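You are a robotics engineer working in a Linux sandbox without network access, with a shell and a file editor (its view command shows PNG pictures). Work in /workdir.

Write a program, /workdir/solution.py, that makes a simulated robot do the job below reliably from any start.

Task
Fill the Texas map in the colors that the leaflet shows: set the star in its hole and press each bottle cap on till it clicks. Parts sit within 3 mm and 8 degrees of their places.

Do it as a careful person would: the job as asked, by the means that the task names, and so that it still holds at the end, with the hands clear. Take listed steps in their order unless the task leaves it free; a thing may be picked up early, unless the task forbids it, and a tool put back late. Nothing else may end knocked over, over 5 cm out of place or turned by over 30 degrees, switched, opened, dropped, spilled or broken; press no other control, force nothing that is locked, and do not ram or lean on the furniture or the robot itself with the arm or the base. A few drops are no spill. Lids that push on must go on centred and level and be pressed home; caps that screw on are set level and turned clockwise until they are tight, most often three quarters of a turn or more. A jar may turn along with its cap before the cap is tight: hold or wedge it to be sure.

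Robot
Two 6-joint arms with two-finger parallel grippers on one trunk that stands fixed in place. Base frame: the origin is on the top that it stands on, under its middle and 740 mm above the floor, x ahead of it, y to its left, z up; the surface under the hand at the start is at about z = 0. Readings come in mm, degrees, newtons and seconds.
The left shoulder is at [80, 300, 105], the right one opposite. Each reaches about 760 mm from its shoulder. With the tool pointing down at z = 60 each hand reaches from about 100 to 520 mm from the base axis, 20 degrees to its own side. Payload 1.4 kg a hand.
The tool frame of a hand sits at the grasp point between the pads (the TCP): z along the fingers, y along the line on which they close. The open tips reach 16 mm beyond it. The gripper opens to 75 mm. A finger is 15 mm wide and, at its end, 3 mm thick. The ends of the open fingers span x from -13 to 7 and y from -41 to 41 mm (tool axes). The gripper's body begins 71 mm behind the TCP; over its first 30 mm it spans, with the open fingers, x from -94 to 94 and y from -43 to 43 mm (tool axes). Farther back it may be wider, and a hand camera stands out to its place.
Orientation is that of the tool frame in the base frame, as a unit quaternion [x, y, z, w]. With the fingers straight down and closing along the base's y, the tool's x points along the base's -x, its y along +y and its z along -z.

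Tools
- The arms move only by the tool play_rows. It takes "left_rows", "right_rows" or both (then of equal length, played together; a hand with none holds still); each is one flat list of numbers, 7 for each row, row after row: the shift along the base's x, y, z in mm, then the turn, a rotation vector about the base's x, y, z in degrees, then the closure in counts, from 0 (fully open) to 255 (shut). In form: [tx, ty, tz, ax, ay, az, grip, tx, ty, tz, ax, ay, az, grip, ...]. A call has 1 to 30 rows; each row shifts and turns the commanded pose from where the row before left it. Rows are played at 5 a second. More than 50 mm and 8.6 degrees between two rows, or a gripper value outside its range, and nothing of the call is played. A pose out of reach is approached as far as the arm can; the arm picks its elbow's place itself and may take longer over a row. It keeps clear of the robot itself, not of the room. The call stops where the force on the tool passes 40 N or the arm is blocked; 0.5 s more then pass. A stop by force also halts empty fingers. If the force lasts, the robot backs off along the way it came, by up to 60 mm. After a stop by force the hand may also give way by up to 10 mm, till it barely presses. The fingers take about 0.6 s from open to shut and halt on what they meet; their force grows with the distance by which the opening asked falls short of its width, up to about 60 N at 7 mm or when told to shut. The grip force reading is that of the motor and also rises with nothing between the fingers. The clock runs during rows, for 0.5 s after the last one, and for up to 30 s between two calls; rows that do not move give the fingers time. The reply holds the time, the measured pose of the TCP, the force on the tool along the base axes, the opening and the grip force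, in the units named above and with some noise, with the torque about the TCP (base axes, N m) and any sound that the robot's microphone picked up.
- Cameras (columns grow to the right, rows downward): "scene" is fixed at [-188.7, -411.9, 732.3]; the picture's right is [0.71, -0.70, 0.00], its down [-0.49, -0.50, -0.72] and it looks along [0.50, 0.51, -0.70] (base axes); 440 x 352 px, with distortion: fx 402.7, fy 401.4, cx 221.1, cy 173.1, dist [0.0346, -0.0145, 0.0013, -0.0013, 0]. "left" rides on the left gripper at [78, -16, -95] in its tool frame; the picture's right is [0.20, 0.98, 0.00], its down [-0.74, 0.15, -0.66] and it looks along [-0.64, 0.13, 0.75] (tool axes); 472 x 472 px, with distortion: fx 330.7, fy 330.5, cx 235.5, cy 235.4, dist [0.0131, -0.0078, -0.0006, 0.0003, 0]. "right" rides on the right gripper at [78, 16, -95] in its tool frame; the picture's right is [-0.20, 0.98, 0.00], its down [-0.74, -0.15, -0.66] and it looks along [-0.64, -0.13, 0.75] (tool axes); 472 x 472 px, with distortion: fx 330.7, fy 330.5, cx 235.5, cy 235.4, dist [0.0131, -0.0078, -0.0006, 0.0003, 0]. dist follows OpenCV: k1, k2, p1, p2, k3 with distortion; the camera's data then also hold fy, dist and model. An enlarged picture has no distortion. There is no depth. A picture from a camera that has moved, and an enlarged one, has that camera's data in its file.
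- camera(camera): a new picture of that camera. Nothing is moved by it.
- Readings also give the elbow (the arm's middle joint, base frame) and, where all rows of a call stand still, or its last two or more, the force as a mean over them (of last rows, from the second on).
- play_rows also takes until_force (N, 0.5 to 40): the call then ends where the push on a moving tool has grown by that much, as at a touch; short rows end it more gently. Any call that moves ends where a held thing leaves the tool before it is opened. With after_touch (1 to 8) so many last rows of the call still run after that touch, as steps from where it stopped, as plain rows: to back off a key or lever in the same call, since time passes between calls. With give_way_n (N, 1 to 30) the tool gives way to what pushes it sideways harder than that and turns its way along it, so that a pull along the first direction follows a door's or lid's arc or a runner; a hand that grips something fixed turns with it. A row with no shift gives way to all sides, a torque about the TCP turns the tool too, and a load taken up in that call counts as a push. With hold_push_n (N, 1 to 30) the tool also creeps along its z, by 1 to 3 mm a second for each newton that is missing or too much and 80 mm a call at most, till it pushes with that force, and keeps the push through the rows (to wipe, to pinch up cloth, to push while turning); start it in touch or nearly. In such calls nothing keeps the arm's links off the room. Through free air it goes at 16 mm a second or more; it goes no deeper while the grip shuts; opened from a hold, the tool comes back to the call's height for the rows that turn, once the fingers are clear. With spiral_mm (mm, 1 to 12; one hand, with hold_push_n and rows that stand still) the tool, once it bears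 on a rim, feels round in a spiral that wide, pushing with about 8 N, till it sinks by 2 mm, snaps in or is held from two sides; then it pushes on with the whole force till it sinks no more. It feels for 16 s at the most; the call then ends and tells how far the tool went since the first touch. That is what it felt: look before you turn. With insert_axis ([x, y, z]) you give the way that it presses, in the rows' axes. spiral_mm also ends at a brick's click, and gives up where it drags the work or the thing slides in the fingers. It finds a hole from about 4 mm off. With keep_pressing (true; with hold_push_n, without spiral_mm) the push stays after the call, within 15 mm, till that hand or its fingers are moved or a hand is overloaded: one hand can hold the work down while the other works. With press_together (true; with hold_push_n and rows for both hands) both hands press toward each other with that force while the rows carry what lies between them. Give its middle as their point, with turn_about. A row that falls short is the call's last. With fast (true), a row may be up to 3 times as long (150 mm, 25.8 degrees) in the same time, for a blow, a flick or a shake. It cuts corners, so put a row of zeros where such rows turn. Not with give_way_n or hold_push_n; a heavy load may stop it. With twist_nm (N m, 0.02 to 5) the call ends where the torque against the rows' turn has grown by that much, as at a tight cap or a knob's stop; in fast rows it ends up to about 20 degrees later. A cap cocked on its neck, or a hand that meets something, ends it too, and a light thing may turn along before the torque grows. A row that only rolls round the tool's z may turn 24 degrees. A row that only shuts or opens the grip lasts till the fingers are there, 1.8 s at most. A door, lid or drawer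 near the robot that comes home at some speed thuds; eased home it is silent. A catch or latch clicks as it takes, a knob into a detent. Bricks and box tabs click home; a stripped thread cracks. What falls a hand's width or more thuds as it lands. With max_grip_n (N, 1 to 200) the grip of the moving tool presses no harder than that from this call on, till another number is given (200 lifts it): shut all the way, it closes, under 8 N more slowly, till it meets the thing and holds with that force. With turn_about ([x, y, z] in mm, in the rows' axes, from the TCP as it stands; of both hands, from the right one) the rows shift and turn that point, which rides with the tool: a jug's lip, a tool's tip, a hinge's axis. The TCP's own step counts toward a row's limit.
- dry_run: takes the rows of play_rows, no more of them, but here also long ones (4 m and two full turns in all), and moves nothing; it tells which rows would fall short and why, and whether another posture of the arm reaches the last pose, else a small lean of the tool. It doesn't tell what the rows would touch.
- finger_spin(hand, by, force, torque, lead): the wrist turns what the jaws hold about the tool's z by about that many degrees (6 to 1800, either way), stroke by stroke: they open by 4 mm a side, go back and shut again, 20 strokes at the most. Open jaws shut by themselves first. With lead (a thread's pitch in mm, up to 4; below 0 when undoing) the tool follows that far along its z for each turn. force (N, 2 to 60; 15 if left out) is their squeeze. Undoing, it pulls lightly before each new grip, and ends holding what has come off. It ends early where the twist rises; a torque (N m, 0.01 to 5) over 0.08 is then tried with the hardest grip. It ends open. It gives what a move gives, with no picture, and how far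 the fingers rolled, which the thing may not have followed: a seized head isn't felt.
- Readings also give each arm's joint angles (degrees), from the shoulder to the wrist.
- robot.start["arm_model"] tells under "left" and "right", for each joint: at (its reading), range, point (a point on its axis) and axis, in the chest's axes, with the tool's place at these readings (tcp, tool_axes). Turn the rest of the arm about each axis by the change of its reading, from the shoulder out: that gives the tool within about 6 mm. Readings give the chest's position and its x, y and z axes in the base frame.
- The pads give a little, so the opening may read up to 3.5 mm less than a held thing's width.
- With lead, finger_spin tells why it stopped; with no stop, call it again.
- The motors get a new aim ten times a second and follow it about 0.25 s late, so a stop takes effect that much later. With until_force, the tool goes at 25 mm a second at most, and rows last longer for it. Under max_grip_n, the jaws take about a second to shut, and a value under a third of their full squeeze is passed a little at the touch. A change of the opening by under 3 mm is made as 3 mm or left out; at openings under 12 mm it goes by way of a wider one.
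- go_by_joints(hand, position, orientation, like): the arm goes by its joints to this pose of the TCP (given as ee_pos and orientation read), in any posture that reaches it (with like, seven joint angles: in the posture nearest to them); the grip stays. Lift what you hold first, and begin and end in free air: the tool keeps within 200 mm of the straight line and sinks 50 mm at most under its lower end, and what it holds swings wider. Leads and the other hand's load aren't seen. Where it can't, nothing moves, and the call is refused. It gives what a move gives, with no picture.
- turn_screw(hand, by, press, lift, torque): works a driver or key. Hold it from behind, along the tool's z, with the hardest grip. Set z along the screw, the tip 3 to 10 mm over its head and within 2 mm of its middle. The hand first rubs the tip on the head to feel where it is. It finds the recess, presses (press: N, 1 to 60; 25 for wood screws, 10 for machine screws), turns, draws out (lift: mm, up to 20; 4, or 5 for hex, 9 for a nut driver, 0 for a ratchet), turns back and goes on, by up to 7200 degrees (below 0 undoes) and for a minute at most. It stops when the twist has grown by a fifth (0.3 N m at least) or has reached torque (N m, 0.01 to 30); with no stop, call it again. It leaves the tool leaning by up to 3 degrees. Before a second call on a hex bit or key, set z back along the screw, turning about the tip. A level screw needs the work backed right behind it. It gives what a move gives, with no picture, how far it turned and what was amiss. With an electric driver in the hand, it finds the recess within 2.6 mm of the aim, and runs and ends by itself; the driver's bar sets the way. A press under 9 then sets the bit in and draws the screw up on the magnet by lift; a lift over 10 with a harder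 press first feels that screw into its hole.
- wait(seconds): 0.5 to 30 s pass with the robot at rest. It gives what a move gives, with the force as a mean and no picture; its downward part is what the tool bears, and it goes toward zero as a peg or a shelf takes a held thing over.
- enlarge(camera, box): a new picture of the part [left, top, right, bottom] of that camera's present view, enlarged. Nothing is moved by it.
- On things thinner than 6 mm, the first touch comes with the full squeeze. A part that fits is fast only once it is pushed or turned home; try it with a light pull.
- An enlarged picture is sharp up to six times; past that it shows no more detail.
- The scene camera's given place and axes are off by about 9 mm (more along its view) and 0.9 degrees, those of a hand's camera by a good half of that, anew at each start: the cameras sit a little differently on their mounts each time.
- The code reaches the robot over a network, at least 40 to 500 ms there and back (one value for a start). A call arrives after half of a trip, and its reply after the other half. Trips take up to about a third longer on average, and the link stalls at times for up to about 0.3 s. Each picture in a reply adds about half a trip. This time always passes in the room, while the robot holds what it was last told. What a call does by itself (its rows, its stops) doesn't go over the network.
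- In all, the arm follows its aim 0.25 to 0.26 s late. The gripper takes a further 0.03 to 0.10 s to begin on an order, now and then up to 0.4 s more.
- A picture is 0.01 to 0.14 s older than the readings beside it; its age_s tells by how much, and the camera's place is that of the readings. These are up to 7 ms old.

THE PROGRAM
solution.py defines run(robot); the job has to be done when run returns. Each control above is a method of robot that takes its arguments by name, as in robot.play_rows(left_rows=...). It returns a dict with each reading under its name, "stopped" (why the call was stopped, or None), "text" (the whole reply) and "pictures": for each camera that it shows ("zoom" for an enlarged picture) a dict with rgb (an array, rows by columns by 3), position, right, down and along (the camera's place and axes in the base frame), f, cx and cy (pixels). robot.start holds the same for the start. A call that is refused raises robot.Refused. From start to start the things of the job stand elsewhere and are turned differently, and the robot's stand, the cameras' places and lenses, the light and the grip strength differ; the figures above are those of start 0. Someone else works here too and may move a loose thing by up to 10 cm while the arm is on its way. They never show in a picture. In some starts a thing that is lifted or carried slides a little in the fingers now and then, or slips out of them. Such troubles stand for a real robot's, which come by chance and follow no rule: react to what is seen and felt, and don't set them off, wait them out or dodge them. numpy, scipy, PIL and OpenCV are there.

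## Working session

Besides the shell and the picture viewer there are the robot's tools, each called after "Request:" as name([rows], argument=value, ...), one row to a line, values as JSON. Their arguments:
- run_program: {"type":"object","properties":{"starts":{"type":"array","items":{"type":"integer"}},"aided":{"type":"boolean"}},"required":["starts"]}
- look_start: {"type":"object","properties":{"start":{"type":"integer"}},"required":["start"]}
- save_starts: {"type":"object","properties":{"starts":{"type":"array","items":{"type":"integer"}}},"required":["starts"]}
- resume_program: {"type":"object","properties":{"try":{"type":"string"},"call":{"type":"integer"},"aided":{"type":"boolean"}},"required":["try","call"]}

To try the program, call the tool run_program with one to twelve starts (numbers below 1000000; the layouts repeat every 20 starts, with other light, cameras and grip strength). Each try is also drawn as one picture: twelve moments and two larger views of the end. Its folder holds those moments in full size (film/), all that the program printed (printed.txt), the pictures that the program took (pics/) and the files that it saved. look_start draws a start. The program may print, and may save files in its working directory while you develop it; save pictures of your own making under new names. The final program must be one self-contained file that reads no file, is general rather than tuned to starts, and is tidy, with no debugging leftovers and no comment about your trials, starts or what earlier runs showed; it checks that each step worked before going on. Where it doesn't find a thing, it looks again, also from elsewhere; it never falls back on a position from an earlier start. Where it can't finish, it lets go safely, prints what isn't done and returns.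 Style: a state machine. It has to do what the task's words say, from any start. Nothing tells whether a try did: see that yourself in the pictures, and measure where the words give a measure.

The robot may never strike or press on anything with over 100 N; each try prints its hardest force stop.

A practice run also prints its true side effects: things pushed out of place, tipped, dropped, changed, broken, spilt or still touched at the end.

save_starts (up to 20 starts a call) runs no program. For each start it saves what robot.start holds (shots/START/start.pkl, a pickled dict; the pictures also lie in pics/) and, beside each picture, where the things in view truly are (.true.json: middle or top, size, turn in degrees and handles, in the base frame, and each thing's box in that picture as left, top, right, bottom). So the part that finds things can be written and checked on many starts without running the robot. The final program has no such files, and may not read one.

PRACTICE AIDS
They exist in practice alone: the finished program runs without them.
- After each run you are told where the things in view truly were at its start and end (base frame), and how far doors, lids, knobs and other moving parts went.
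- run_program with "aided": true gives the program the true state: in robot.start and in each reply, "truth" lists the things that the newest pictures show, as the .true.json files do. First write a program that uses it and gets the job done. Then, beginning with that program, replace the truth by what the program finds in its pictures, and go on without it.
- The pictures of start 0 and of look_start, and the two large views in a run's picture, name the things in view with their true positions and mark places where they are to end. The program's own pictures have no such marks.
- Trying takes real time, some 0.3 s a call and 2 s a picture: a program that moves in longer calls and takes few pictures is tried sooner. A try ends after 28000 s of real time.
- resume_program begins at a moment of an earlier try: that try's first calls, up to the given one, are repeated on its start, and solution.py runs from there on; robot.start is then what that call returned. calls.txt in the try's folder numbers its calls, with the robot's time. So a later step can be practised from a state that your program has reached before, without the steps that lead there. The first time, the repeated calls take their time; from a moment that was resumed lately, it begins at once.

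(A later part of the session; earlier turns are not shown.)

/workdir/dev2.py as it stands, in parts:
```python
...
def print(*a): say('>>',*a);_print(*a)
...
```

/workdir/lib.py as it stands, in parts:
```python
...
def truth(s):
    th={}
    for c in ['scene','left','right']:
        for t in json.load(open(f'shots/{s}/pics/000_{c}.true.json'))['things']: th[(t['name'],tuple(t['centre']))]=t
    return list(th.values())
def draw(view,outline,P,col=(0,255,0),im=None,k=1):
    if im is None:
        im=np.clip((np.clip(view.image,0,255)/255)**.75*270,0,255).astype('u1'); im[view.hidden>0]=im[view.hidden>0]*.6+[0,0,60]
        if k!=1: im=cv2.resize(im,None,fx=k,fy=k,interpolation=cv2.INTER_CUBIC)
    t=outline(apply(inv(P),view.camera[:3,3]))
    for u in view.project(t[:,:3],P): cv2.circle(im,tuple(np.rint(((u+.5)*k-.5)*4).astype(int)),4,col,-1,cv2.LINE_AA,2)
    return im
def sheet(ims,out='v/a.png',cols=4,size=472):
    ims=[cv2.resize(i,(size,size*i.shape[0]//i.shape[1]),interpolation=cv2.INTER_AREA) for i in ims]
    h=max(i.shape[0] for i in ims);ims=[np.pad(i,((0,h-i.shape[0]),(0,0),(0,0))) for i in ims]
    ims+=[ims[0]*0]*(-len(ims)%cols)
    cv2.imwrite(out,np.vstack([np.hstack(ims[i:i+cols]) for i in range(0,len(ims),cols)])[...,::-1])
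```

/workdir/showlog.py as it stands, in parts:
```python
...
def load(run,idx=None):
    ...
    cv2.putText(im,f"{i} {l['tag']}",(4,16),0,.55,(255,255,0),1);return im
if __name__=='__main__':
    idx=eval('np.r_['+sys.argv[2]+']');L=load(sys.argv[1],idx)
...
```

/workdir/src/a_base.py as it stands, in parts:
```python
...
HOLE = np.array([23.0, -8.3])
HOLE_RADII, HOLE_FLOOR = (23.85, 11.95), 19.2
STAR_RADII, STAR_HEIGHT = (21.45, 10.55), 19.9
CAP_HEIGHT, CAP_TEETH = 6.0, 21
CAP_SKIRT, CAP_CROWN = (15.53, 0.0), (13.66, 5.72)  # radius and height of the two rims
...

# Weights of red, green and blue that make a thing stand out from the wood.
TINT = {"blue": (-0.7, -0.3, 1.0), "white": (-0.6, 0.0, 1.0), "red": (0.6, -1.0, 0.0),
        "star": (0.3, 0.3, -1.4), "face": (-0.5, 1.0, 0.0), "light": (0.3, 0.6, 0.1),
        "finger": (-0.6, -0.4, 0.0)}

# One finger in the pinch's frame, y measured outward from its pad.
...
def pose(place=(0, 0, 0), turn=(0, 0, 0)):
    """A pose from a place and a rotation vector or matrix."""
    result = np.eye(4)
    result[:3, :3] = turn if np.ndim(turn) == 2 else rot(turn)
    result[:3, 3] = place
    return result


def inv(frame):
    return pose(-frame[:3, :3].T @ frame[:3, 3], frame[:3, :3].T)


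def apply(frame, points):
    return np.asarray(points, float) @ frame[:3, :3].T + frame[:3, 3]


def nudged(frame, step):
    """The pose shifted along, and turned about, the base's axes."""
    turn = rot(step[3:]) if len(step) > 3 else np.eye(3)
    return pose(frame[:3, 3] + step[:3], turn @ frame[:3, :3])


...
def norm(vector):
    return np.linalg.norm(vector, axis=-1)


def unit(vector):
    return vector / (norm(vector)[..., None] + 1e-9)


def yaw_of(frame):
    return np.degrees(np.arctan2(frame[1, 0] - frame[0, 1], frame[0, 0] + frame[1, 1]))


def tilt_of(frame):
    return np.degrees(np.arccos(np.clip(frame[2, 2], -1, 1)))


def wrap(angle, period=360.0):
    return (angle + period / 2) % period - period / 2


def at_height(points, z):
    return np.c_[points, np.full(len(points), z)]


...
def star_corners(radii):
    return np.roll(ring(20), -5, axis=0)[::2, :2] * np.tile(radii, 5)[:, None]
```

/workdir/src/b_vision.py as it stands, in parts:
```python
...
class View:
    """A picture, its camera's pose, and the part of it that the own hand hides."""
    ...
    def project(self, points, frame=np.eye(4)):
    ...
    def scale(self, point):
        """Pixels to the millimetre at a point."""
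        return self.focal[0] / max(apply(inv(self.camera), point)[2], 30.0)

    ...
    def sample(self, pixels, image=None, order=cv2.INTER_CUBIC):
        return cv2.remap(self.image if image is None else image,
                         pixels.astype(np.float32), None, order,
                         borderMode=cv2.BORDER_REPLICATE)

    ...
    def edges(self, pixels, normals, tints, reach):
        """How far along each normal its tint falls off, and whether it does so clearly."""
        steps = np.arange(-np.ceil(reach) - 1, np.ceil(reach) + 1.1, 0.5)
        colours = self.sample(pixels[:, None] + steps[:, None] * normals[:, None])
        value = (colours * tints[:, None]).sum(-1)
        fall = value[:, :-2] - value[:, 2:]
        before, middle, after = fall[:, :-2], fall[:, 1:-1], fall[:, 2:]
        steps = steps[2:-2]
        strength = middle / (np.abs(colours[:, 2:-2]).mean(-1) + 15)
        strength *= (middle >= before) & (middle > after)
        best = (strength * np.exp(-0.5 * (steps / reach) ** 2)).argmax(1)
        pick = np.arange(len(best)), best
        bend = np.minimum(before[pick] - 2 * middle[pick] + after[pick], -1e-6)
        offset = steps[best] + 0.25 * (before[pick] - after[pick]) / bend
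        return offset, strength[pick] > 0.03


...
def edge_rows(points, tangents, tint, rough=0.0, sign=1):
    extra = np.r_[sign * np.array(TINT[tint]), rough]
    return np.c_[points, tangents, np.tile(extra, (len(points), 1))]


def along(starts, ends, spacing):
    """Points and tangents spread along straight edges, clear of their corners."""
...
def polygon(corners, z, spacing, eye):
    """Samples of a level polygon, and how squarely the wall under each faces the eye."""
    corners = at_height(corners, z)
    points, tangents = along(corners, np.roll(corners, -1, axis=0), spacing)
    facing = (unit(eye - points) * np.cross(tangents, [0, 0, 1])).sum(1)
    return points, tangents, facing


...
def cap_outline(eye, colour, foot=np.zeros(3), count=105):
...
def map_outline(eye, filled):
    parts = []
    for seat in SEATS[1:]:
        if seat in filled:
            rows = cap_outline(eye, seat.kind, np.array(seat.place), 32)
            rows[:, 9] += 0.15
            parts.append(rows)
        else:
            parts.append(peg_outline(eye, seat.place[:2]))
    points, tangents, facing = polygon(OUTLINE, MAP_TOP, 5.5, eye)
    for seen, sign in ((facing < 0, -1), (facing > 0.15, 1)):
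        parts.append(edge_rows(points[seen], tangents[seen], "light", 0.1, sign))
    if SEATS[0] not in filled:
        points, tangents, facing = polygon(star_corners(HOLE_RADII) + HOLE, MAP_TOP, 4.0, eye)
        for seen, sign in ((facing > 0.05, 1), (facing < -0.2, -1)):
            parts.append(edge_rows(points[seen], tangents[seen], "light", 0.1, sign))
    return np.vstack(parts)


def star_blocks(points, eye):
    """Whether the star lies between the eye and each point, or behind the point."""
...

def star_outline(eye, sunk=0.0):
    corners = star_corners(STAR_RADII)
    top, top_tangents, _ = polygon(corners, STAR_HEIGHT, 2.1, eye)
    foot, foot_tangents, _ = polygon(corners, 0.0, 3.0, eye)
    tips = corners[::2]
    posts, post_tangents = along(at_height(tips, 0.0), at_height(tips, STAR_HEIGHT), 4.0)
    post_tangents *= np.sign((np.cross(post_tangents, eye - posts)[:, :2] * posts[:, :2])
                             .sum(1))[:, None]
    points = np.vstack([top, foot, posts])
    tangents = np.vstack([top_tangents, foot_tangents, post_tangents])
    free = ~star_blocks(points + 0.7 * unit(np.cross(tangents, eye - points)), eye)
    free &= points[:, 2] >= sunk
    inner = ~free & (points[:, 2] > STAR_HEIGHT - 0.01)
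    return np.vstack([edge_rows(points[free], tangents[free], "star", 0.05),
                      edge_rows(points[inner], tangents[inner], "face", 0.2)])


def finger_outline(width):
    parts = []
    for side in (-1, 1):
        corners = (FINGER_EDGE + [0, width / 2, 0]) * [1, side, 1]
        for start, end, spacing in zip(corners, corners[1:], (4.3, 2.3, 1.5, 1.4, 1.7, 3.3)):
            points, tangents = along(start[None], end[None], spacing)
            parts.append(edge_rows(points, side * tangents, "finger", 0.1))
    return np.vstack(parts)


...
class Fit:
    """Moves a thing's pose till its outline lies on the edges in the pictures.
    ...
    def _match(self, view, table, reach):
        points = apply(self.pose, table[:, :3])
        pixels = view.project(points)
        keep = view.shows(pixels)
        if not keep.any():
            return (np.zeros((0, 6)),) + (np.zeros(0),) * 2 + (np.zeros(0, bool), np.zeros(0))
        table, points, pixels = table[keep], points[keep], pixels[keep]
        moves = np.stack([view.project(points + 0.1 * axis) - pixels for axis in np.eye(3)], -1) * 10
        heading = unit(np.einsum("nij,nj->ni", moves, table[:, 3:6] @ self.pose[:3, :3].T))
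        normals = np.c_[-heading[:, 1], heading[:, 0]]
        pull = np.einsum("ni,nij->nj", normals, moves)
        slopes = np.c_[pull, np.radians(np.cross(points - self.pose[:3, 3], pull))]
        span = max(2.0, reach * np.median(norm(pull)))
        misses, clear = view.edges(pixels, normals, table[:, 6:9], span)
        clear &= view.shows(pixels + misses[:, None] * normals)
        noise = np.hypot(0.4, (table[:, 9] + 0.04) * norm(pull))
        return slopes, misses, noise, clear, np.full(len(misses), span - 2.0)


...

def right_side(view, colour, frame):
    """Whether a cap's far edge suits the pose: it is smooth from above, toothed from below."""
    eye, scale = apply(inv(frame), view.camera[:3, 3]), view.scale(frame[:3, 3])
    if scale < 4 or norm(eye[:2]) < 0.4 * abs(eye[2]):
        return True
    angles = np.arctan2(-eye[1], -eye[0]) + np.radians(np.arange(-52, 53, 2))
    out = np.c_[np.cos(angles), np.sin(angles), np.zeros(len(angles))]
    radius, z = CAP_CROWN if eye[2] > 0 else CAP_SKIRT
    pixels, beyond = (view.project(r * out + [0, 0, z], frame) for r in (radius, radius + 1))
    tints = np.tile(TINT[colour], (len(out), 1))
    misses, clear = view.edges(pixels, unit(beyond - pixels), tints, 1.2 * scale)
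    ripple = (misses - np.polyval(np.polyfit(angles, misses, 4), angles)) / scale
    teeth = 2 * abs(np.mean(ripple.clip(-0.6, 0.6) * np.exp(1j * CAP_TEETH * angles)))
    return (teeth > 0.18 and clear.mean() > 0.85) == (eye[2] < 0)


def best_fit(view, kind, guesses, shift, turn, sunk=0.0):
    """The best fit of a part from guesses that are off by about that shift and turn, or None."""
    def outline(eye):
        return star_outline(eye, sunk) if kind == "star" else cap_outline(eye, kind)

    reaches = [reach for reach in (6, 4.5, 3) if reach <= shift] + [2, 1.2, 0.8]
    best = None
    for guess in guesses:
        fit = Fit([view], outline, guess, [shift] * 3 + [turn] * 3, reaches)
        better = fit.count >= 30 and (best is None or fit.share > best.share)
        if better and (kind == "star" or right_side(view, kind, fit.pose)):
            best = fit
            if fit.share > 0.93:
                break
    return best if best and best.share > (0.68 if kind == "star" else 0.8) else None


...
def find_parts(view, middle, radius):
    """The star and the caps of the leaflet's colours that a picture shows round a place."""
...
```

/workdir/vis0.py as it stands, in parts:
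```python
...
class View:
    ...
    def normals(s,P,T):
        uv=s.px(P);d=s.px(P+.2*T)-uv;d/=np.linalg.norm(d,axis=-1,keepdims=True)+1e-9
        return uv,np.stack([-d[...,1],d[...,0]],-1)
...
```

View /workdir/v/a.png

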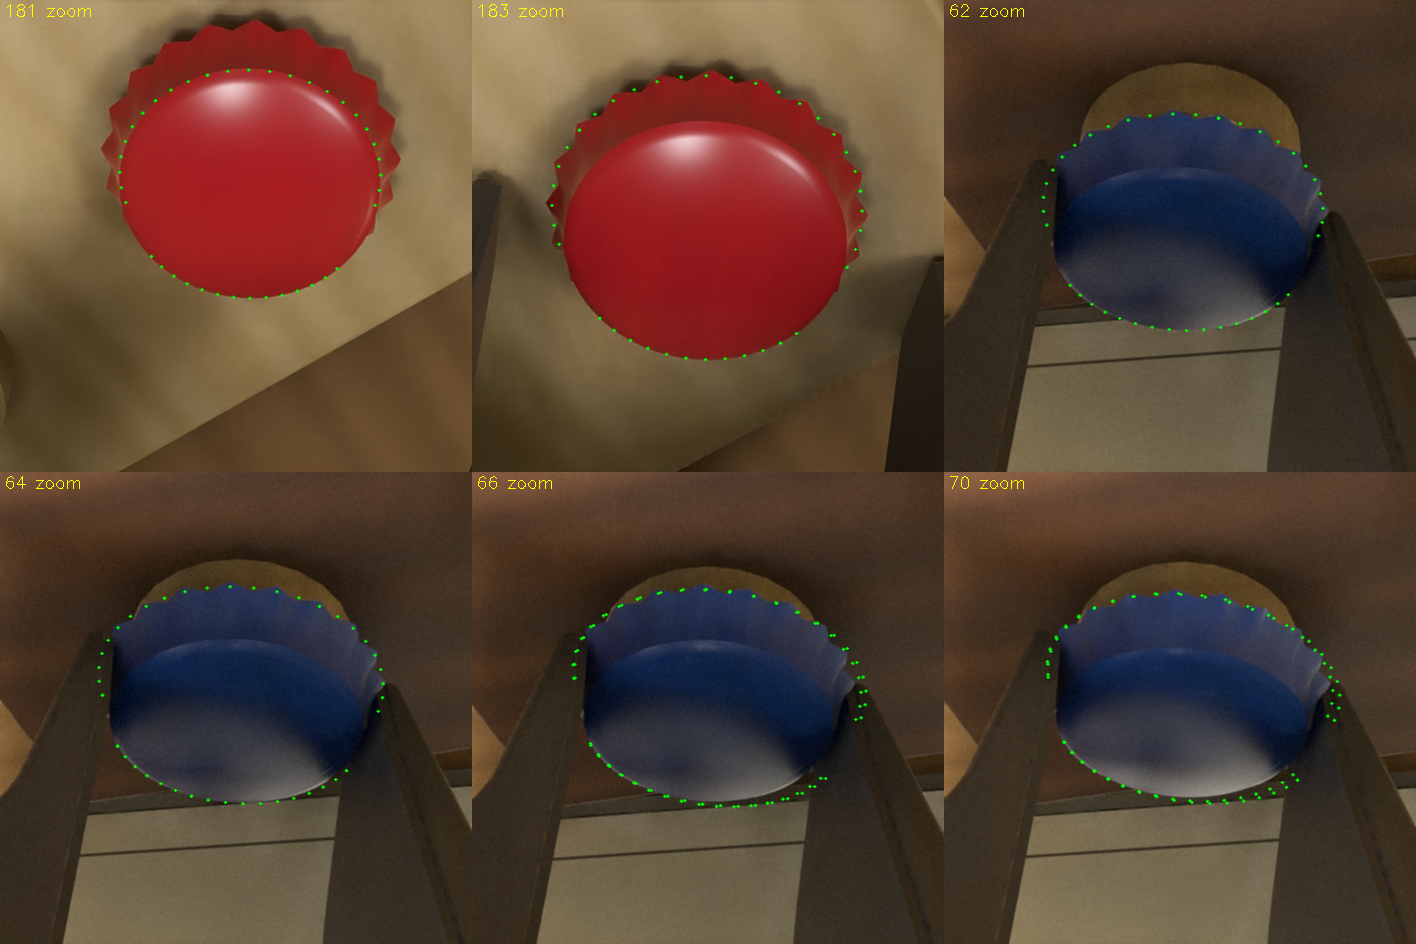

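```bash
cd /workdir && python3 - <<'EOF'
from showlog import *
ims=[]
for run,idx in (('022_start1',[44,53]),):
    L=load(run,idx)
    for i in idx:
        l=L[i];k,P,s=l['fits'][0]
        im=draw(l['v'],lambda e:star_outline(e,s),P,k=2)
        ims.append(im[150:850,130:830])
sheet(ims,cols=2,size=760)
EOF
```

```text
(no output)
```

View /workdir/v/a.png

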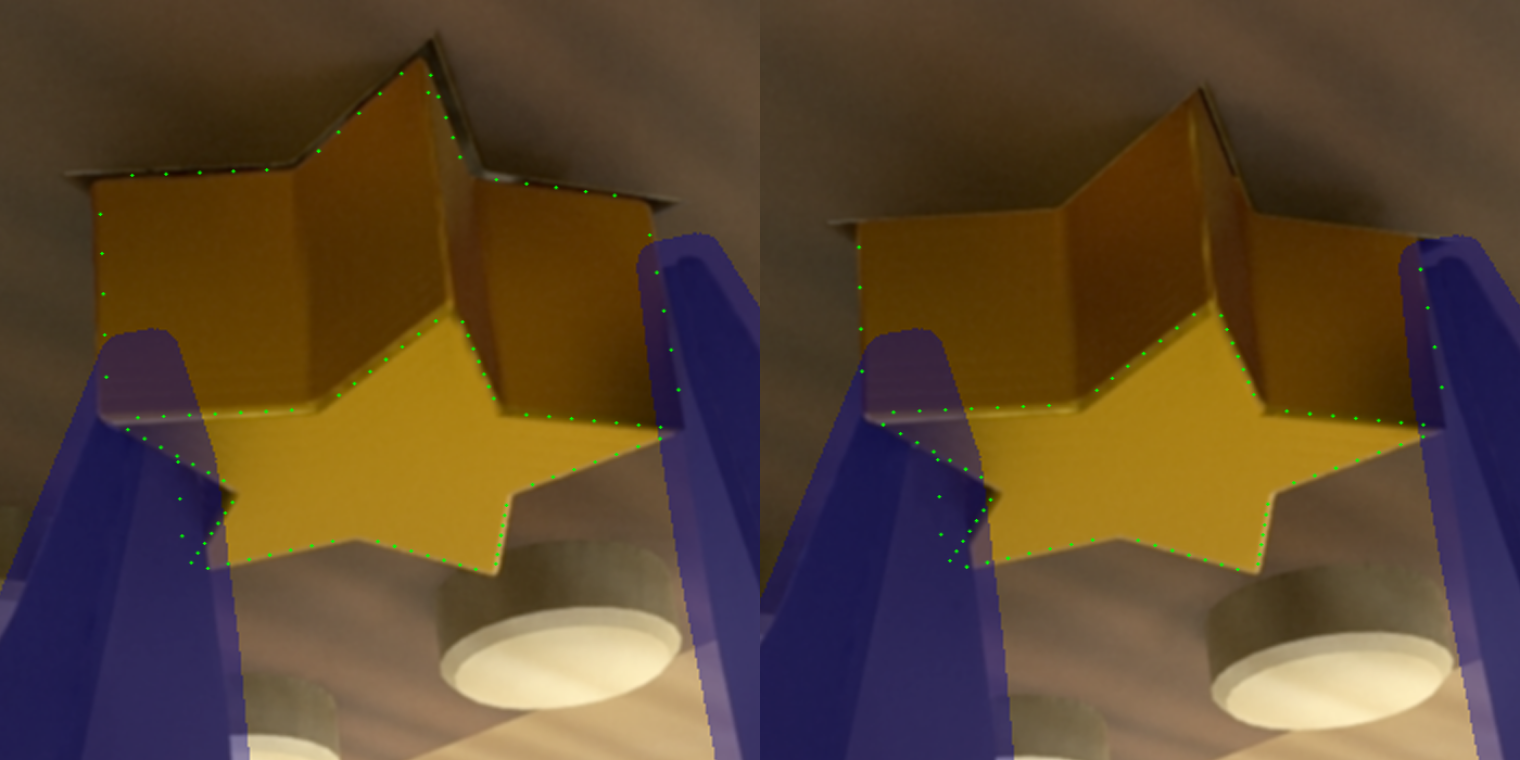

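```bash
cd /workdir && cat > t_star.py <<'EOF'
from showlog import *
from scipy.optimize import least_squares
print([t for t in truth(7) if 'star' in t['name']][0])
S=[]
for d in sorted(glob.glob('runs/022_*')):
    run=d.split('/')[1];L0=pickle.load(open(d+'/log.pkl','rb'))
    idx=[i for i,l in enumerate(L0) if l['tag']=='zoom' and l['fits'] and l['fits'][-1][0]=='star']
    idx=idx[:3]+idx[3:-4][::4]+idx[-4:]
    L=load(run,idx)
    for i in idx:
        l=L[i];M=[f for f in L0[i-1]['fits'] if f[0]=='map']
        S.append(dict(run=run,i=i,v=l['v'],P=l['fits'][-1][1],sunk=l['fits'][-1][2],pinch=l['pinch'],w=l['width'],M=(l['pinch']@inv(L0[i-1]['pinch'])@M[0][1]) if M else None))
print(len(S))
# residuals by class of edge, in mm (positive: the true edge lies outside the model)
R={}
for s in S:
    v=s['v'];eye=apply(inv(s['P']),v.camera[:3,3]);T=star_outline(eye,s['sunk'])
    f=Fit([v],lambda e:T,s['P'],[2]*3+[4]*3,())
    for name,m in (('top',(T[:,2]>19.8)&(T[:,9]<.1)),('inner',T[:,9]>.1),('foot',T[:,2]<.01),('post',(T[:,2]>.01)&(T[:,2]<19.8))):
        if m.sum()<2: continue
        sl,mi,no,cl,_=f._match(v,T[m],0.9)
        if cl.sum()>1: R.setdefault((name,s['sunk']>0),[]).extend(mi[cl]/v.scale(s['P'][:3,3]))
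for k,r in sorted(R.items()): print(k,len(r),np.percentile(r,[10,50,90]))
EOF
python3 t_star.py
```

```text
{'name': 'lone star', 'centre': [382.0, -219.0, 22.0], 'size': [42.0, 40.0, 20.0], 'yaw': 158.0, 'tilt': 0, 'foot_top_z': [12.0, 32.0], 'box': [351, 23, 439, 110]}
73
('foot', False) 794 [-0.47 -0.1   0.27]
('inner', False) 1200 [-0.25  0.04  0.27]
('inner', np.True_) 901 [-0.3   0.05  0.19]
('post', False) 559 [-0.06  0.08  0.41]
('post', np.True_) 245 [-0.17 -0.03  0.08]
('top', False) 1275 [-0.11 -0.01  0.17]
('top', np.True_) 946 [-0.09  0.01  0.28]
```

```bash
cd /workdir && cat >> t_star.py <<'EOF'
def model(th):
    Rr,rr,b,Rp,inn,H=th
    def outline(eye,sunk):
        corners=star_corners((Rr,rr));tips=star_corners((Rp,rr))[::2]
        rims=[]
        for z,up,spacing in ((H,1,2.1),(0.,-1,3.0)):
            p,t,facing=polygon(corners,z,spacing,eye)
            n=np.cross(t,[0,0,1]);steep=np.abs(facing)<unit(eye-p)[:,2]
            share=np.where((facing>0)&(up>0),inn,steep*1.)[:,None]
            rims.append((p-b*(share*[0,0,up]+(1-share)*n),t,p))
        posts,pt=along(at_height(tips,0.),at_height(tips,H),4.)
        pt*=np.sign((np.cross(pt,eye-posts)[:,:2]*posts[:,:2]).sum(1))[:,None]
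        points=np.vstack([rims[0][0],rims[1][0],posts]);tang=np.vstack([rims[0][1],rims[1][1],pt]);raw=np.vstack([rims[0][2],rims[1][2],posts])
        free=~star_blocks(raw+0.7*unit(np.cross(tang,eye-raw)),eye)&(raw[:,2]>=sunk)
        inner=~free&(raw[:,2]>H-.01)
        return np.vstack([edge_rows(points[free],tang[free],'star',.05),edge_rows(points[inner],tang[inner],'face',.25)])
    return outline
def evaluate(out,show=False):
    sh=[];d=[];hz=[];R={}
    for s in S:
        f=Fit([s['v']],lambda e:out(e,s['sunk']),s['P'],[2]*3+[4]*3,(1.2,.8,.8));s['F']=f;sh.append(f.share)
        if s['sunk']==0 and s['w']<45:
            g=Fit([s['v']],lambda e:out(e,5.),s['P'],[2]*3+[4]*3,(1.2,.8,.8));d.append((inv(s['pinch'])@g.pose)[:3,3]-(inv(s['pinch'])@f.pose)[:3,3])
        if s['M'] is not None and s['w']>45: hz.append(apply(inv(s['M']),f.pose[:3,3])-np.r_[HOLE,HOLE_FLOOR])
        v=s['v'];T=out(apply(inv(f.pose),v.camera[:3,3]),s['sunk']);vert=np.abs(T[:,5])>.5
        for name,m in (('top',(T[:,2]>19)&(T[:,9]<.1)&~vert),('inner',T[:,9]>.1),('foot',(T[:,2]<1)&~vert),('post',vert)):
            if m.sum()<2: continue
            sl,mi,no,cl,_=f._match(v,T[m],0.9)
            if cl.sum()>1: R.setdefault(name,[]).extend(mi[cl]/v.scale(s['P'][:3,3]))
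    return 'share %.3f'%np.mean(sh),'sunk-mode shift',np.mean(d,0),np.std(d,0),'seated',np.mean(hz,0),np.std(hz,0),{k:np.round([np.median(r),np.mean(np.abs(r))],2).tolist() for k,r in R.items()}
print('old',*evaluate(star_outline))
for th in ((22,11,.5,21.8,.5,20),(22,11,.7,21.8,.5,20),(22,11,.7,22,.5,20),(22,11,.9,22,.5,20),(22,11,.7,22,0,20),(22,11,.7,22,1,20),(22.4,11,.7,22,.5,20),(22,10.8,.6,22,.5,20)):
    print(th,*evaluate(model(th)))
EOF
python3 t_star.py | tail -9
```

```text
old share 0.884 sunk-mode shift [ 1.02  0.15 -1.08] [0.45 0.08 0.58] seated [ 0.68 -0.62  0.72] [0.72 0.39 0.2 ] {'top': [-0.0, 0.09], 'inner': [0.05, 0.16], 'foot': [-0.09, 0.25], 'post': [0.04, 0.16]}
(22, 11, 0.5, 21.8, 0.5, 20) share 0.908 sunk-mode shift [-0.12  0.04  0.14] [0.36 0.1  0.39] seated [-0.38  0.06 -0.57] [0.65 0.43 0.34] {'top': [0.0, 0.09], 'inner': [0.05, 0.16], 'foot': [-0.01, 0.14], 'post': [-0.02, 0.14]}
(22, 11, 0.7, 21.8, 0.5, 20) share 0.898 sunk-mode shift [-0.44  0.01  0.47] [0.42 0.11 0.47] seated [-0.2  -0.14 -0.09] [0.7  0.41 0.44] {'top': [0.02, 0.1], 'inner': [0.07, 0.17], 'foot': [0.03, 0.13], 'post': [-0.09, 0.19]}
(22, 11, 0.7, 22, 0.5, 20) share 0.865 sunk-mode shift [-0.79 -0.03  0.84] [0.43 0.11 0.49] seated [-0.6   0.04 -0.52] [0.82 0.58 0.56] {'top': [0.02, 0.1], 'inner': [0.07, 0.18], 'foot': [0.06, 0.13], 'post': [-0.19, 0.26]}
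(22, 11, 0.9, 22, 0.5, 20) share 0.847 sunk-mode shift [-1.32 -0.03  1.42] [0.56 0.22 0.68] seated [-0.16 -0.46  0.39] [0.93 0.51 0.82] {'top': [0.02, 0.11], 'inner': [0.08, 0.2], 'foot': [0.05, 0.13], 'post': [-0.32, 0.36]}
(22, 11, 0.7, 22, 0, 20) share 0.824 sunk-mode shift [ 0.01  0.38 -0.13] [0.5  0.42 0.62] seated [ 1.42 -1.95  2.43] [1.57 0.99 1.61] {'top': [0.03, 0.15], 'inner': [0.19, 0.28], 'foot': [0.02, 0.12], 'post': [-0.18, 0.31]}
(22, 11, 0.7, 22, 1, 20) share 0.899 sunk-mode shift [-1.44 -0.24  1.58] [0.47 0.12 0.55] seated [-1.11  0.63 -1.44] [0.62 0.81 0.24] {'top': [0.0, 0.08], 'inner': [-0.1, 0.18], 'foot': [0.1, 0.18], 'post': [-0.12, 0.2]}
(22.4, 11, 0.7, 22, 0.5, 20) share 0.888 sunk-mode shift [-0.7  -0.05  0.76] [0.52 0.09 0.58] seated [-0.75  0.19 -0.86] [0.7  0.61 0.42] {'top': [0.02, 0.1], 'inner': [0.05, 0.18], 'foot': [0.06, 0.14], 'post': [-0.14, 0.23]}
(22, 10.8, 0.6, 22, 0.5, 20) share 0.866 sunk-mode shift [-0.73  0.02  0.78] [0.35 0.14 0.41] seated [-0.05 -0.47  0.31] [0.78 0.47 0.64] {'top': [0.02, 0.1], 'inner': [0.09, 0.19], 'foot': [0.06, 0.14], 'post': [-0.23, 0.3]}
```

```bash
cd /workdir && cat > ed.py <<'EOF'
import re
A,B,C,D=('src/a_base.py','src/b_vision.py','src/c_arm.py','src/d_job.py')
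def sub(path,old,new):
    s=open(path).read()
    assert s.count(old)==1,(path,old,s.count(old))
    open(path,'w').write(s.replace(old,new))
def between(path,start,end,new):
    s=open(path).read();i=s.index(start);j=s.index(end,i+1)
    open(path,'w').write(s[:i]+new+s[j:])
EOF
python3 - <<'EOF'
from ed import *
sub(A,"STAR_RADII, STAR_HEIGHT = (21.45, 10.55), 19.9","STAR_RADII, STAR_HEIGHT, STAR_BEVEL = (22.0, 11.0), 20.0, 0.55")
between(B,'def star_outline','def finger_outline','''def star_outline(eye, sunk=0.0):
    """The star's edges, leaving out those under the height to which it is sunk."""
    corners, parts = star_corners(STAR_RADII), []
    for z, up, spacing in ((STAR_HEIGHT, 1, 2.1), (0.0, -1, 3.0)):
        points, tangents, facing = polygon(corners, z, spacing, eye)
        free = ~star_blocks(points + 0.7 * unit(np.cross(tangents, eye - points)), eye)
        steep = np.where(free, np.abs(facing) < unit(eye - points)[:, 2], 0.4)[:, None]
        points -= STAR_BEVEL * (steep * [0, 0, up] + (1 - steep) * np.cross(tangents, [0, 0, 1]))
        parts.append(edge_rows(points[free], tangents[free], "star", 0.05))
        if up > 0:
            parts.append(edge_rows(points[~free], tangents[~free], "face", 0.25))
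    tips = corners[::2] * (1 - 0.5 * STAR_BEVEL / STAR_RADII[0])
    points, tangents = along(at_height(tips, 0.0), at_height(tips, STAR_HEIGHT), 4.0)
    tangents *= np.sign((np.cross(tangents, eye - points)[:, :2] * points[:, :2]).sum(1))[:, None]
    free = ~star_blocks(points + 0.9 * unit(np.cross(tangents, eye - points)), eye)
    table = np.vstack(parts + [edge_rows(points[free], tangents[free], "star", 0.05)])
    return table[table[:, 2] >= sunk]


''')
EOF
python3 - <<'EOF'
s=open('/workdir/t_star.py').read()
s=s[:s.index("for th in ((22")]+'''
L0=pickle.load(open('runs/022_start1/log.pkl','rb'));idx=list(range(24,48,2))+[53,55,57];L=load('022_start1',idx)
for i in idx:
    l=L[i];M=l['pinch']@inv(L0[i-1]['pinch'])@L0[i-1]['fits'][0][1];k,P,sunk=l['fits'][-1]
    f=best_fit(l['v'],'star',[P],2,4,sunk);print(i,'%.2f'%f.share,apply(inv(M),P[:3,3])-np.r_[HOLE,HOLE_FLOOR],apply(inv(M),f.pose[:3,3])-np.r_[HOLE,HOLE_FLOOR],'%.1f'%wrap(yaw_of(inv(M)@f.pose),72))
'''
open('/workdir/t_star2.py','w').write(s)
EOF
python3 t_star2.py | tail -16
```

```text
old share 0.944 sunk-mode shift [0.   0.03 0.  ] [0.16 0.06 0.16] seated [-0.12 -0.06 -0.26] [0.6  0.37 0.33] {'top': [0.0, 0.07], 'inner': [0.09, 0.18], 'foot': [-0.01, 0.13], 'post': [-0.01, 0.12]}
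24 0.97 [ 0.96 -0.81  6.32] [ 1.31 -0.93  6.46] -0.4
26 0.99 [ 0.41 -0.34  6.33] [ 0.95 -0.49  6.58] -0.6
28 0.95 [ 0.7  -0.16  6.47] [ 1.15 -0.17  6.63] -0.1
30 0.97 [0.42 0.47 6.21] [0.98 0.26 6.48] -0.2
32 0.93 [-0.74  1.43  5.98] [0.08 1.12 6.39] -0.2
34 0.97 [ 0.76 -0.08  6.17] [ 1.74 -0.55  6.67] -0.6
36 0.95 [ 0.41 -0.07  6.24] [ 1.08 -0.32  6.57] -0.7
38 0.93 [-0.12  0.25  6.12] [ 0.52 -0.03  6.51] -0.4
40 0.95 [ 0.12 -0.13  6.27] [ 0.6  -0.18  6.5 ] -0.3
42 0.92 [-0.1   0.22  6.3 ] [0.21 0.18 6.43] -0.2
44 0.95 [ 0.04 -0.02  6.25] [ 0.55 -0.2   6.5 ] -0.2
46 0.97 [ 0.19 -0.3   6.2 ] [ 0.92 -0.64  6.58] -0.1
53 1.00 [ 1.2  -0.68  3.04] [0.31 0.14 2.46] -0.4
55 0.98 [ 1.41 -0.83  3.11] [0.41 0.09 2.49] -0.4
57 1.00 [ 1.49 -0.88  0.58] [ 0.34  0.13 -0.08] -0.5
```

```bash
cd /workdir && cat > t_cap.py <<'EOF'
from showlog import *
S=[]
for d in sorted(glob.glob('runs/022_*')):
    run=d.split('/')[1];L0=pickle.load(open(d+'/log.pkl','rb'))
    idx=[i for i,l in enumerate(L0) if l['tag']=='zoom' and l['fits'] and l['fits'][-1][0]!='star']
    L=load(run,idx)
    for i in idx:
        l=L[i];l['v'].image=l['v'].image.astype('u1');S.append(dict(run=run,i=i,v=l['v'],kind=l['fits'][-1][0],P=l['fits'][0][1],pinch=l['pinch'],w=l['width']));del l['pic']['rgb']
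def use(s):
    import copy
    v=copy.copy(s['v']);v.image=v.image.astype(np.float32);return v
def teeth(view,colour,frame,near):
    eye, scale = apply(inv(frame), view.camera[:3, 3]), view.scale(frame[:3, 3])
    k=1 if near else -1
    angles = np.arctan2(k*eye[1], k*eye[0]) + np.radians(np.arange(-52, 53, 2))
    out = np.c_[np.cos(angles), np.sin(angles), np.zeros(len(angles))]
    radius, z = CAP_SKIRT if near else CAP_CROWN
    pixels, beyond = (view.project(r * out + [0, 0, z], frame) for r in (radius, radius + 1))
    tints = np.tile(TINT[colour], (len(out), 1))
    misses, clear = view.edges(pixels, unit(beyond - pixels), tints, 1.2 * scale)
    ripple = (misses - np.polyval(np.polyfit(angles, misses, 4), angles)) / scale
    return 2 * abs(np.mean(ripple.clip(-0.6, 0.6) * np.exp(1j * CAP_TEETH * angles)))
if __name__=='__main__':
    print(len(S))
    T=np.array([[teeth(use(s),s['kind'],s['P'],n) for n in (1,0)] for s in S])
    print(np.percentile(T[:,0],[0,1,2,5,50]),np.percentile(T[:,1],[50,95,99,100]))
    for k in np.argsort(T[:,0])[:10]: print(S[k]['run'],S[k]['i'],S[k]['kind'],S[k]['w'],T[k])
EOF
python3 t_cap.py
```

```text
764
[0.01 0.34 0.35 0.36 0.4 ] [0.01 0.03 0.07 0.1 ]
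022_start17 182 red 45.8 [0.01 0.  ]
022_start17 181 red 45.8 [0.01 0.  ]
022_start0 66 blue 29.1 [0.29 0.07]
022_start0 70 blue 29.1 [0.32 0.07]
022_start0 75 blue 29.1 [0.32 0.04]
022_start19 70 blue 29.2 [0.34 0.01]
022_start0 79 blue 29.1 [0.34 0.01]
022_start1 68 blue 29.8 [0.34 0.  ]
022_start11 63 blue 46.1 [0.34 0.01]
022_start4 76 blue 29.9 [0.34 0.01]
```

```bash
cd /workdir && cat > t_cap2.py <<'EOF'
from t_cap import *
import lib
rng=np.random.default_rng(0)
W=[0.]
def edges(self, pixels, normals, tints, reach):
    steps = np.arange(-np.ceil(reach) - 1, np.ceil(reach) + 1.1, 0.5)
    colours = self.sample(pixels[:, None] + steps[:, None] * normals[:, None])
    change=colours[:, :-2]-colours[:, 2:]
    fall=np.maximum((change*tints[:,None]).sum(-1),W[0]*np.abs(change).mean(-1))
    before, middle, after = fall[:, :-2], fall[:, 1:-1], fall[:, 2:]
    steps = steps[2:-2]
    strength = middle / (np.abs(colours[:, 2:-2]).mean(-1) + 15)
    strength *= (middle >= before) & (middle > after)
    best = (strength * np.exp(-0.5 * (steps / reach) ** 2)).argmax(1)
    pick = np.arange(len(best)), best
    bend = np.minimum(before[pick] - 2 * middle[pick] + after[pick], -1e-6)
    offset = steps[best] + 0.25 * (before[pick] - after[pick]) / bend
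    return offset, strength[pick] > 0.03
View.edges=edges
held=[s for s in S if s['w']<35]
for w in (0,.2,.4,.7):
    W[0]=w;sh=[];H={};bad=[]
    for s in held:
        g=s['P'] if not(s['run']=='022_start0' and 64<=s['i']<=70) else s['pinch']@inv([t for t in held if t['run']==s['run'] and t['i']==62][0]['pinch'])@[t for t in held if t['run']==s['run'] and t['i']==62][0]['P']
        f=Fit([use(s)],lambda e:cap_outline(e,s['kind']),g,[2]*3+[4]*3,(2,1.2,.8));sh.append(f.share);h=inv(s['pinch'])@f.pose;s['h']=h
        if s['run']=='022_start0' and 62<=s['i']<=70: bad.append((s['i'],round(f.share,2),h[:3,3].round(1).tolist(),round(np.degrees(np.arcsin(h[0,2])),1)))
    d=[norm(a['h'][:3,3]-b['h'][:3,3]) for a,b in zip(held,held[1:]) if a['run']==b['run'] and b['i']-a['i']==2]
    print(w,np.percentile(sh,[0,1,5,50]),'steps',np.percentile(d,[50,90,99,100]));print('    ',bad)
loose=[s for s in S if s['w']>43 and not(s['run']=='022_start17' and s['i'] in(181,182))][::3]
for w,reaches in ((0,(4.5,3,2,1.2,.8)),(0,(4.5,4.5,3,2,1.2,.8)),(0,(6,6,4.5,3,2,1.2,.8)),(.2,(4.5,4.5,3,2,1.2,.8)),(.4,(4.5,4.5,3,2,1.2,.8))):
    W[0]=w;rng=np.random.default_rng(0);ok=wrong=0
    for s in loose:
        for k in range(2):
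            g=nudged(s['P'],np.r_[rng.normal(0,4,3),rng.normal(0,2,3)])
            f=Fit([use(s)],lambda e:cap_outline(e,s['kind']),g,[5]*3+[3]*3,reaches)
            good=norm(f.pose[:3,3]-s['P'][:3,3])<2;ok+=good;wrong+=(not good) and f.share>.8
    print(w,reaches,ok,wrong,2*len(loose))
EOF
python3 t_cap2.py
```

```text
0 [0.85 0.92 0.96 1.  ] steps [0.15 0.68 3.47 5.92]
     [(62, np.float64(0.99), [1.4, 0.2, 0.1], np.float64(-15.8)), (64, np.float64(0.94), [2.3, 0.1, -1.3], np.float64(-16.5)), (66, np.float64(0.85), [2.4, 0.1, -1.5], np.float64(-16.6)), (68, np.float64(0.97), [1.3, 0.3, 0.2], np.float64(-19.1)), (70, np.float64(0.86), [3.7, 0.2, -3.9], np.float64(-21.0))]
0.2 [0.91 0.94 0.97 1.  ] steps [0.15 0.55 2.06 5.76]
     [(62, np.float64(1.0), [1.5, 0.2, -0.0], np.float64(-15.9)), (64, np.float64(1.0), [1.5, 0.2, -0.0], np.float64(-15.5)), (66, np.float64(0.99), [1.8, 0.1, -0.4], np.float64(-16.0)), (68, np.float64(1.0), [1.2, 0.3, 0.4], np.float64(-19.0)), (70, np.float64(0.99), [1.3, 0.3, 0.2], np.float64(-18.9))]
0.4 [0.89 0.96 0.97 1.  ] steps [0.15 0.71 4.4  5.41]
     [(62, np.float64(1.0), [1.8, 0.2, -0.4], np.float64(-16.1)), (64, np.float64(0.96), [1.4, 0.3, 0.1], np.float64(-15.4)), (66, np.float64(0.99), [1.6, 0.2, -0.2], np.float64(-15.7)), (68, np.float64(1.0), [1.3, 0.3, 0.2], np.float64(-19.2)), (70, np.float64(1.0), [1.4, 0.3, 0.0], np.float64(-19.1))]
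0.7 [0.83 0.94 0.97 1.  ] steps [0.16 0.58 3.69 4.86]
     [(62, np.float64(0.99), [1.7, 0.2, -0.3], np.float64(-16.0)), (64, np.float64(0.93), [1.4, 0.2, 0.1], np.float64(-15.3)), (66, np.float64(0.99), [1.7, 0.2, -0.3], np.float64(-15.8)), (68, np.float64(1.0), [1.4, 0.3, 0.1], np.float64(-19.2)), (70, np.float64(1.0), [1.5, 0.2, -0.1], np.float64(-19.2))]
0 (4.5, 3, 2, 1.2, 0.8) 157 19 210
0 (4.5, 4.5, 3, 2, 1.2, 0.8) 177 14 210
0 (6, 6, 4.5, 3, 2, 1.2, 0.8) 203 5 210
0.2 (4.5, 4.5, 3, 2, 1.2, 0.8) 176 12 210
0.4 (4.5, 4.5, 3, 2, 1.2, 0.8) 174 12 210
```

```bash
cd /workdir && python3 - <<'EOF'
from ed import *
sub(A,'''# Weights of red, green and blue that make a thing stand out from the wood.
TINT = {"blue": (-0.7, -0.3, 1.0), "white": (-0.6, 0.0, 1.0), "red": (0.6, -1.0, 0.0),
        "star": (0.3, 0.3, -1.4), "face": (-0.5, 1.0, 0.0), "light": (0.3, 0.6, 0.1),
        "finger": (-0.6, -0.4, 0.0)}
''','''# Weights of red, green and blue that make a thing stand out from the wood, and the
# weight of any other change of colour: the caps are glossy and mirror what is near.
TINT = {"blue": (-0.7, -0.3, 1.0, 0.2), "white": (-0.6, 0.0, 1.0, 0.1), "red": (0.6, -1.0, 0.0, 0.2),
        "star": (0.3, 0.3, -1.4, 0.0), "face": (-0.5, 1.0, 0.0, 0.0),
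        "light": (0.3, 0.6, 0.1, 0.0), "finger": (-0.6, -0.4, 0.0, 0.0)}
''')
sub(B,'''        value = (colours * tints[:, None]).sum(-1)
        fall = value[:, :-2] - value[:, 2:]
''','''        change = colours[:, :-2] - colours[:, 2:]
        fall = np.maximum((change * tints[:, None, :3]).sum(-1), tints[:, 3:] * abs(change).mean(-1))
''')
sub(B,"rows[:, 9] += 0.15","rows[:, 10] += 0.15")
sub(B,"table[:, 6:9], span)","table[:, 6:10], span)")
sub(B,"(table[:, 9] + 0.04)","(table[:, 10] + 0.04)")
between(B,'def right_side','def best_fit','''def has_teeth(view, colour, frame, bearing, rim):
    """Whether a cap's rim is toothed on the side that lies toward a bearing, in radians."""
    radius, z = rim
    scale = view.scale(frame[:3, 3])
    angles = bearing + np.radians(np.arange(-52, 53, 2))
    out = np.c_[np.cos(angles), np.sin(angles), np.zeros(len(angles))]
    pixels, beyond = (view.project(r * out + [0, 0, z], frame) for r in (radius, radius + 1))
    tints = np.tile(TINT[colour], (len(out), 1))
    misses, clear = view.edges(pixels, unit(beyond - pixels), tints, 1.2 * scale)
    ripple = (misses - np.polyval(np.polyfit(angles, misses, 4), angles)) / scale
    depth = 2 * abs(np.mean(ripple.clip(-0.6, 0.6) * np.exp(1j * CAP_TEETH * angles)))
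    return depth > 0.18 and clear.mean() > 0.85


def teeth_agree(view, colour, frame):
    """From above, a cap's near edge is toothed and its far edge smooth; from below, both are."""
    eye = apply(inv(frame), view.camera[:3, 3])
    if view.scale(frame[:3, 3]) < 4 or norm(eye[:2]) < 0.4 * abs(eye[2]):
        return True
    near = np.arctan2(eye[1], eye[0])
    if eye[2] < 0:
        return has_teeth(view, colour, frame, near + np.pi, CAP_SKIRT)
    return (has_teeth(view, colour, frame, near, CAP_SKIRT)
            and not has_teeth(view, colour, frame, near + np.pi, CAP_CROWN))


''')
sub(B,"right_side(view, kind, fit.pose)","teeth_agree(view, kind, fit.pose)")
sub(B,"    reaches = [reach for reach in (6, 4.5, 3) if reach <= shift] + [2, 1.2, 0.8]\n","    reaches = (6, 6, 4.5, 3, 2, 1.2, 0.8) if shift > 4 else (2, 1.2, 0.8)\n")
EOF
cat > t_cap3.py <<'EOF'
from t_cap import *
none=[];H=[]
for s in S:
    f=best_fit(use(s),s['kind'],[s['P']],*((2,4) if s['w']<43 else (5,3)))
    if not f: none.append((s['run'],s['i'],s['kind']))
    elif norm(f.pose[:3,3]-s['P'][:3,3])>1.5: print(s['run'],s['i'],s['kind'],s['w'],'%.2f'%f.share,(inv(s['pinch'])@s['P'])[:3,3],(inv(s['pinch'])@f.pose)[:3,3])
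    s['h']=f and (inv(s['pinch'])@f.pose)[:3,3]
print(none)
held=[s for s in S if s['w']<35 and s['h'] is not None]
for a,b in zip(held,held[1:]):
    if a['run']==b['run'] and b['i']-a['i']==2 and norm(a['h']-b['h'])>1.2: print('step',a['run'],a['i'],a['kind'],a['h'],b['h'])
EOF
python3 t_cap3.py
cat > t_wide.py <<'EOF'
from showlog import *
for d in sorted(glob.glob('runs/022_*')):
    run=d.split('/')[1];L0=pickle.load(open(d+'/log.pkl','rb'))
    idx=[i for i,l in enumerate(L0) if l['tag']=='wide' and 'filled' not in l];L=load(run,idx);n=o=0;odd=[]
    for i in idx:
        l=L[i];c=l['camera'];place=c[:3,3]+c[:3,:3]@unit(np.array([0,-.28,1]))*195
        P=find_parts(l['v'],place,150);n+=len(P);o+=len(l['fits'])
        odd+=[(i,p.kind,p.pose[:3,3].round(),round(tilt_of(p.pose))) for p in P if p.kind!='star' and (abs(p.pose[2,3]-17)>6 or tilt_of(p.pose)>8)]
    print(run,len(idx),o,n,odd)
EOF
python3 t_wide.py
```

```text
022_start0 66 blue 29.1 0.99 [ 4.25  0.   -4.59] [ 2.14  0.06 -0.94]
022_start0 70 blue 29.1 1.00 [ 3.29  0.17 -3.16] [ 1.65  0.23 -0.32]
022_start1 183 red 29.8 1.00 [-0.76 -0.21  1.2 ] [ 0.14  0.05 -0.02]
022_start17 181 red 45.8 1.00 [ 0.24  1.3  49.18] [ 9.39 -0.51 35.34]
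022_start17 182 red 45.8 1.00 [ 1.65  0.2  51.32] [10.24 -1.35 37.48]
[]
step 022_start0 66 blue [ 2.14  0.06 -0.94] [1.39 0.27 0.07]
step 022_start14 138 red [ 0.23  0.21 -0.61] [-0.48 -0.04  0.45]
step 022_start17 46 blue [ 0.95 -0.23  0.75] [ 2.32 -0.15  1.91]
step 022_start19 58 blue [ 0.27  0.26 -1.2 ] [ 3.07 -0.84 -5.29]
step 022_start19 60 blue [ 3.07 -0.84 -5.29] [ 1.8  -0.28 -3.38]
step 022_start19 68 blue [ 2.7  -0.64 -4.69] [-0.49  0.44 -0.02]
step 022_start4 172 red [ 0.69  0.29 -0.4 ] [-0.1   0.43  0.64]
022_start0 5 21 21 [(6, 'white', array([269., 230.,   9.]), 19)]
022_start1 5 24 25 [(4, 'blue', array([ 315., -309.,    9.]), 21), (5, 'blue', array([ 260., -310.,   19.]), 9), (8, 'white', array([279., 180.,  -4.]), 3)]
022_start11 14 26 26 []
022_start12 4 21 21 [(5, 'blue', array([ 262., -254.,   10.]), 11), (5, 'white', array([ 263., -197.,    1.]), 2)]
022_start14 4 20 20 [(7, 'blue', array([314., 187.,  -2.]), 2), (7, 'white', array([314., 246.,  -2.]), 1)]
022_start17 8 40 40 [(5, 'blue', array([ 233., -141.,   -3.]), 10)]
022_start19 5 24 22 [(7, 'white', array([224., 190.,   9.]), 7)]
022_start4 5 18 18 [(8, 'white', array([257., 241.,  -1.]), 0)]
```

```bash
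cd /workdir && cat > t_cap4.py <<'EOF'
from t_cap import *
R={}
for s in S[::2]:
    v=use(s);f=best_fit(v,s['kind'],[s['P']],2,4)
    if not f: continue
    eye=apply(inv(f.pose),v.camera[:3,3]);a=np.arctan2(eye[1],eye[0])+np.radians(np.arange(-50,51,5));out=np.c_[np.cos(a),np.sin(a),0*a]
    px,by=(v.project(r*out+[0,0,CAP_CROWN[1]],f.pose) for r in (CAP_CROWN[0],CAP_CROWN[0]+1))
    mi,cl=v.edges(px,unit(by-px),np.tile([0,0,0,1.],(len(a),1)),1.0*v.scale(f.pose[:3,3]))
    R.setdefault((s['kind'],s['w']<35),[]).append(np.where(cl,mi/norm(by-px),np.nan))
for k,r in sorted(R.items()):
    r=np.array(r);print(k,len(r),'clear %.2f'%np.isfinite(r).mean(),np.nanpercentile(r,[5,25,50,75,95]),np.nanmedian(r,0)[::5])
ims=[]
for run,idx in (('022_start19',[58,60,68]),):
    L=load(run,idx);ims+=[draw(L[i]['v'],lambda e:cap_outline(e,'blue',count=42),L[i]['fits'][0][1]) for i in idx]
sheet(ims,cols=3,size=472)
EOF
python3 t_cap4.py
```

```text
('blue', False) 84 clear 1.00 [0.07 0.15 0.19 0.22 0.29] [0.15 0.2  0.21 0.19 0.12]
('blue', True) 82 clear 0.97 [0.05 0.16 0.21 0.27 0.37] [0.14 0.22 0.26 0.24 0.16]
('red', False) 52 clear 0.99 [0.07 0.16 0.2  0.25 0.42] [0.14 0.2  0.23 0.22 0.13]
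('red', True) 40 clear 0.82 [0.03 0.12 0.18 0.25 0.34] [0.12 0.18 0.21 0.2  0.17]
('white', False) 67 clear 0.99 [0.11 0.15 0.19 0.22 0.26] [0.12 0.19 0.23 0.19 0.12]
('white', True) 56 clear 0.92 [0.1  0.15 0.19 0.22 0.27] [0.14 0.19 0.22 0.18 0.13]
```

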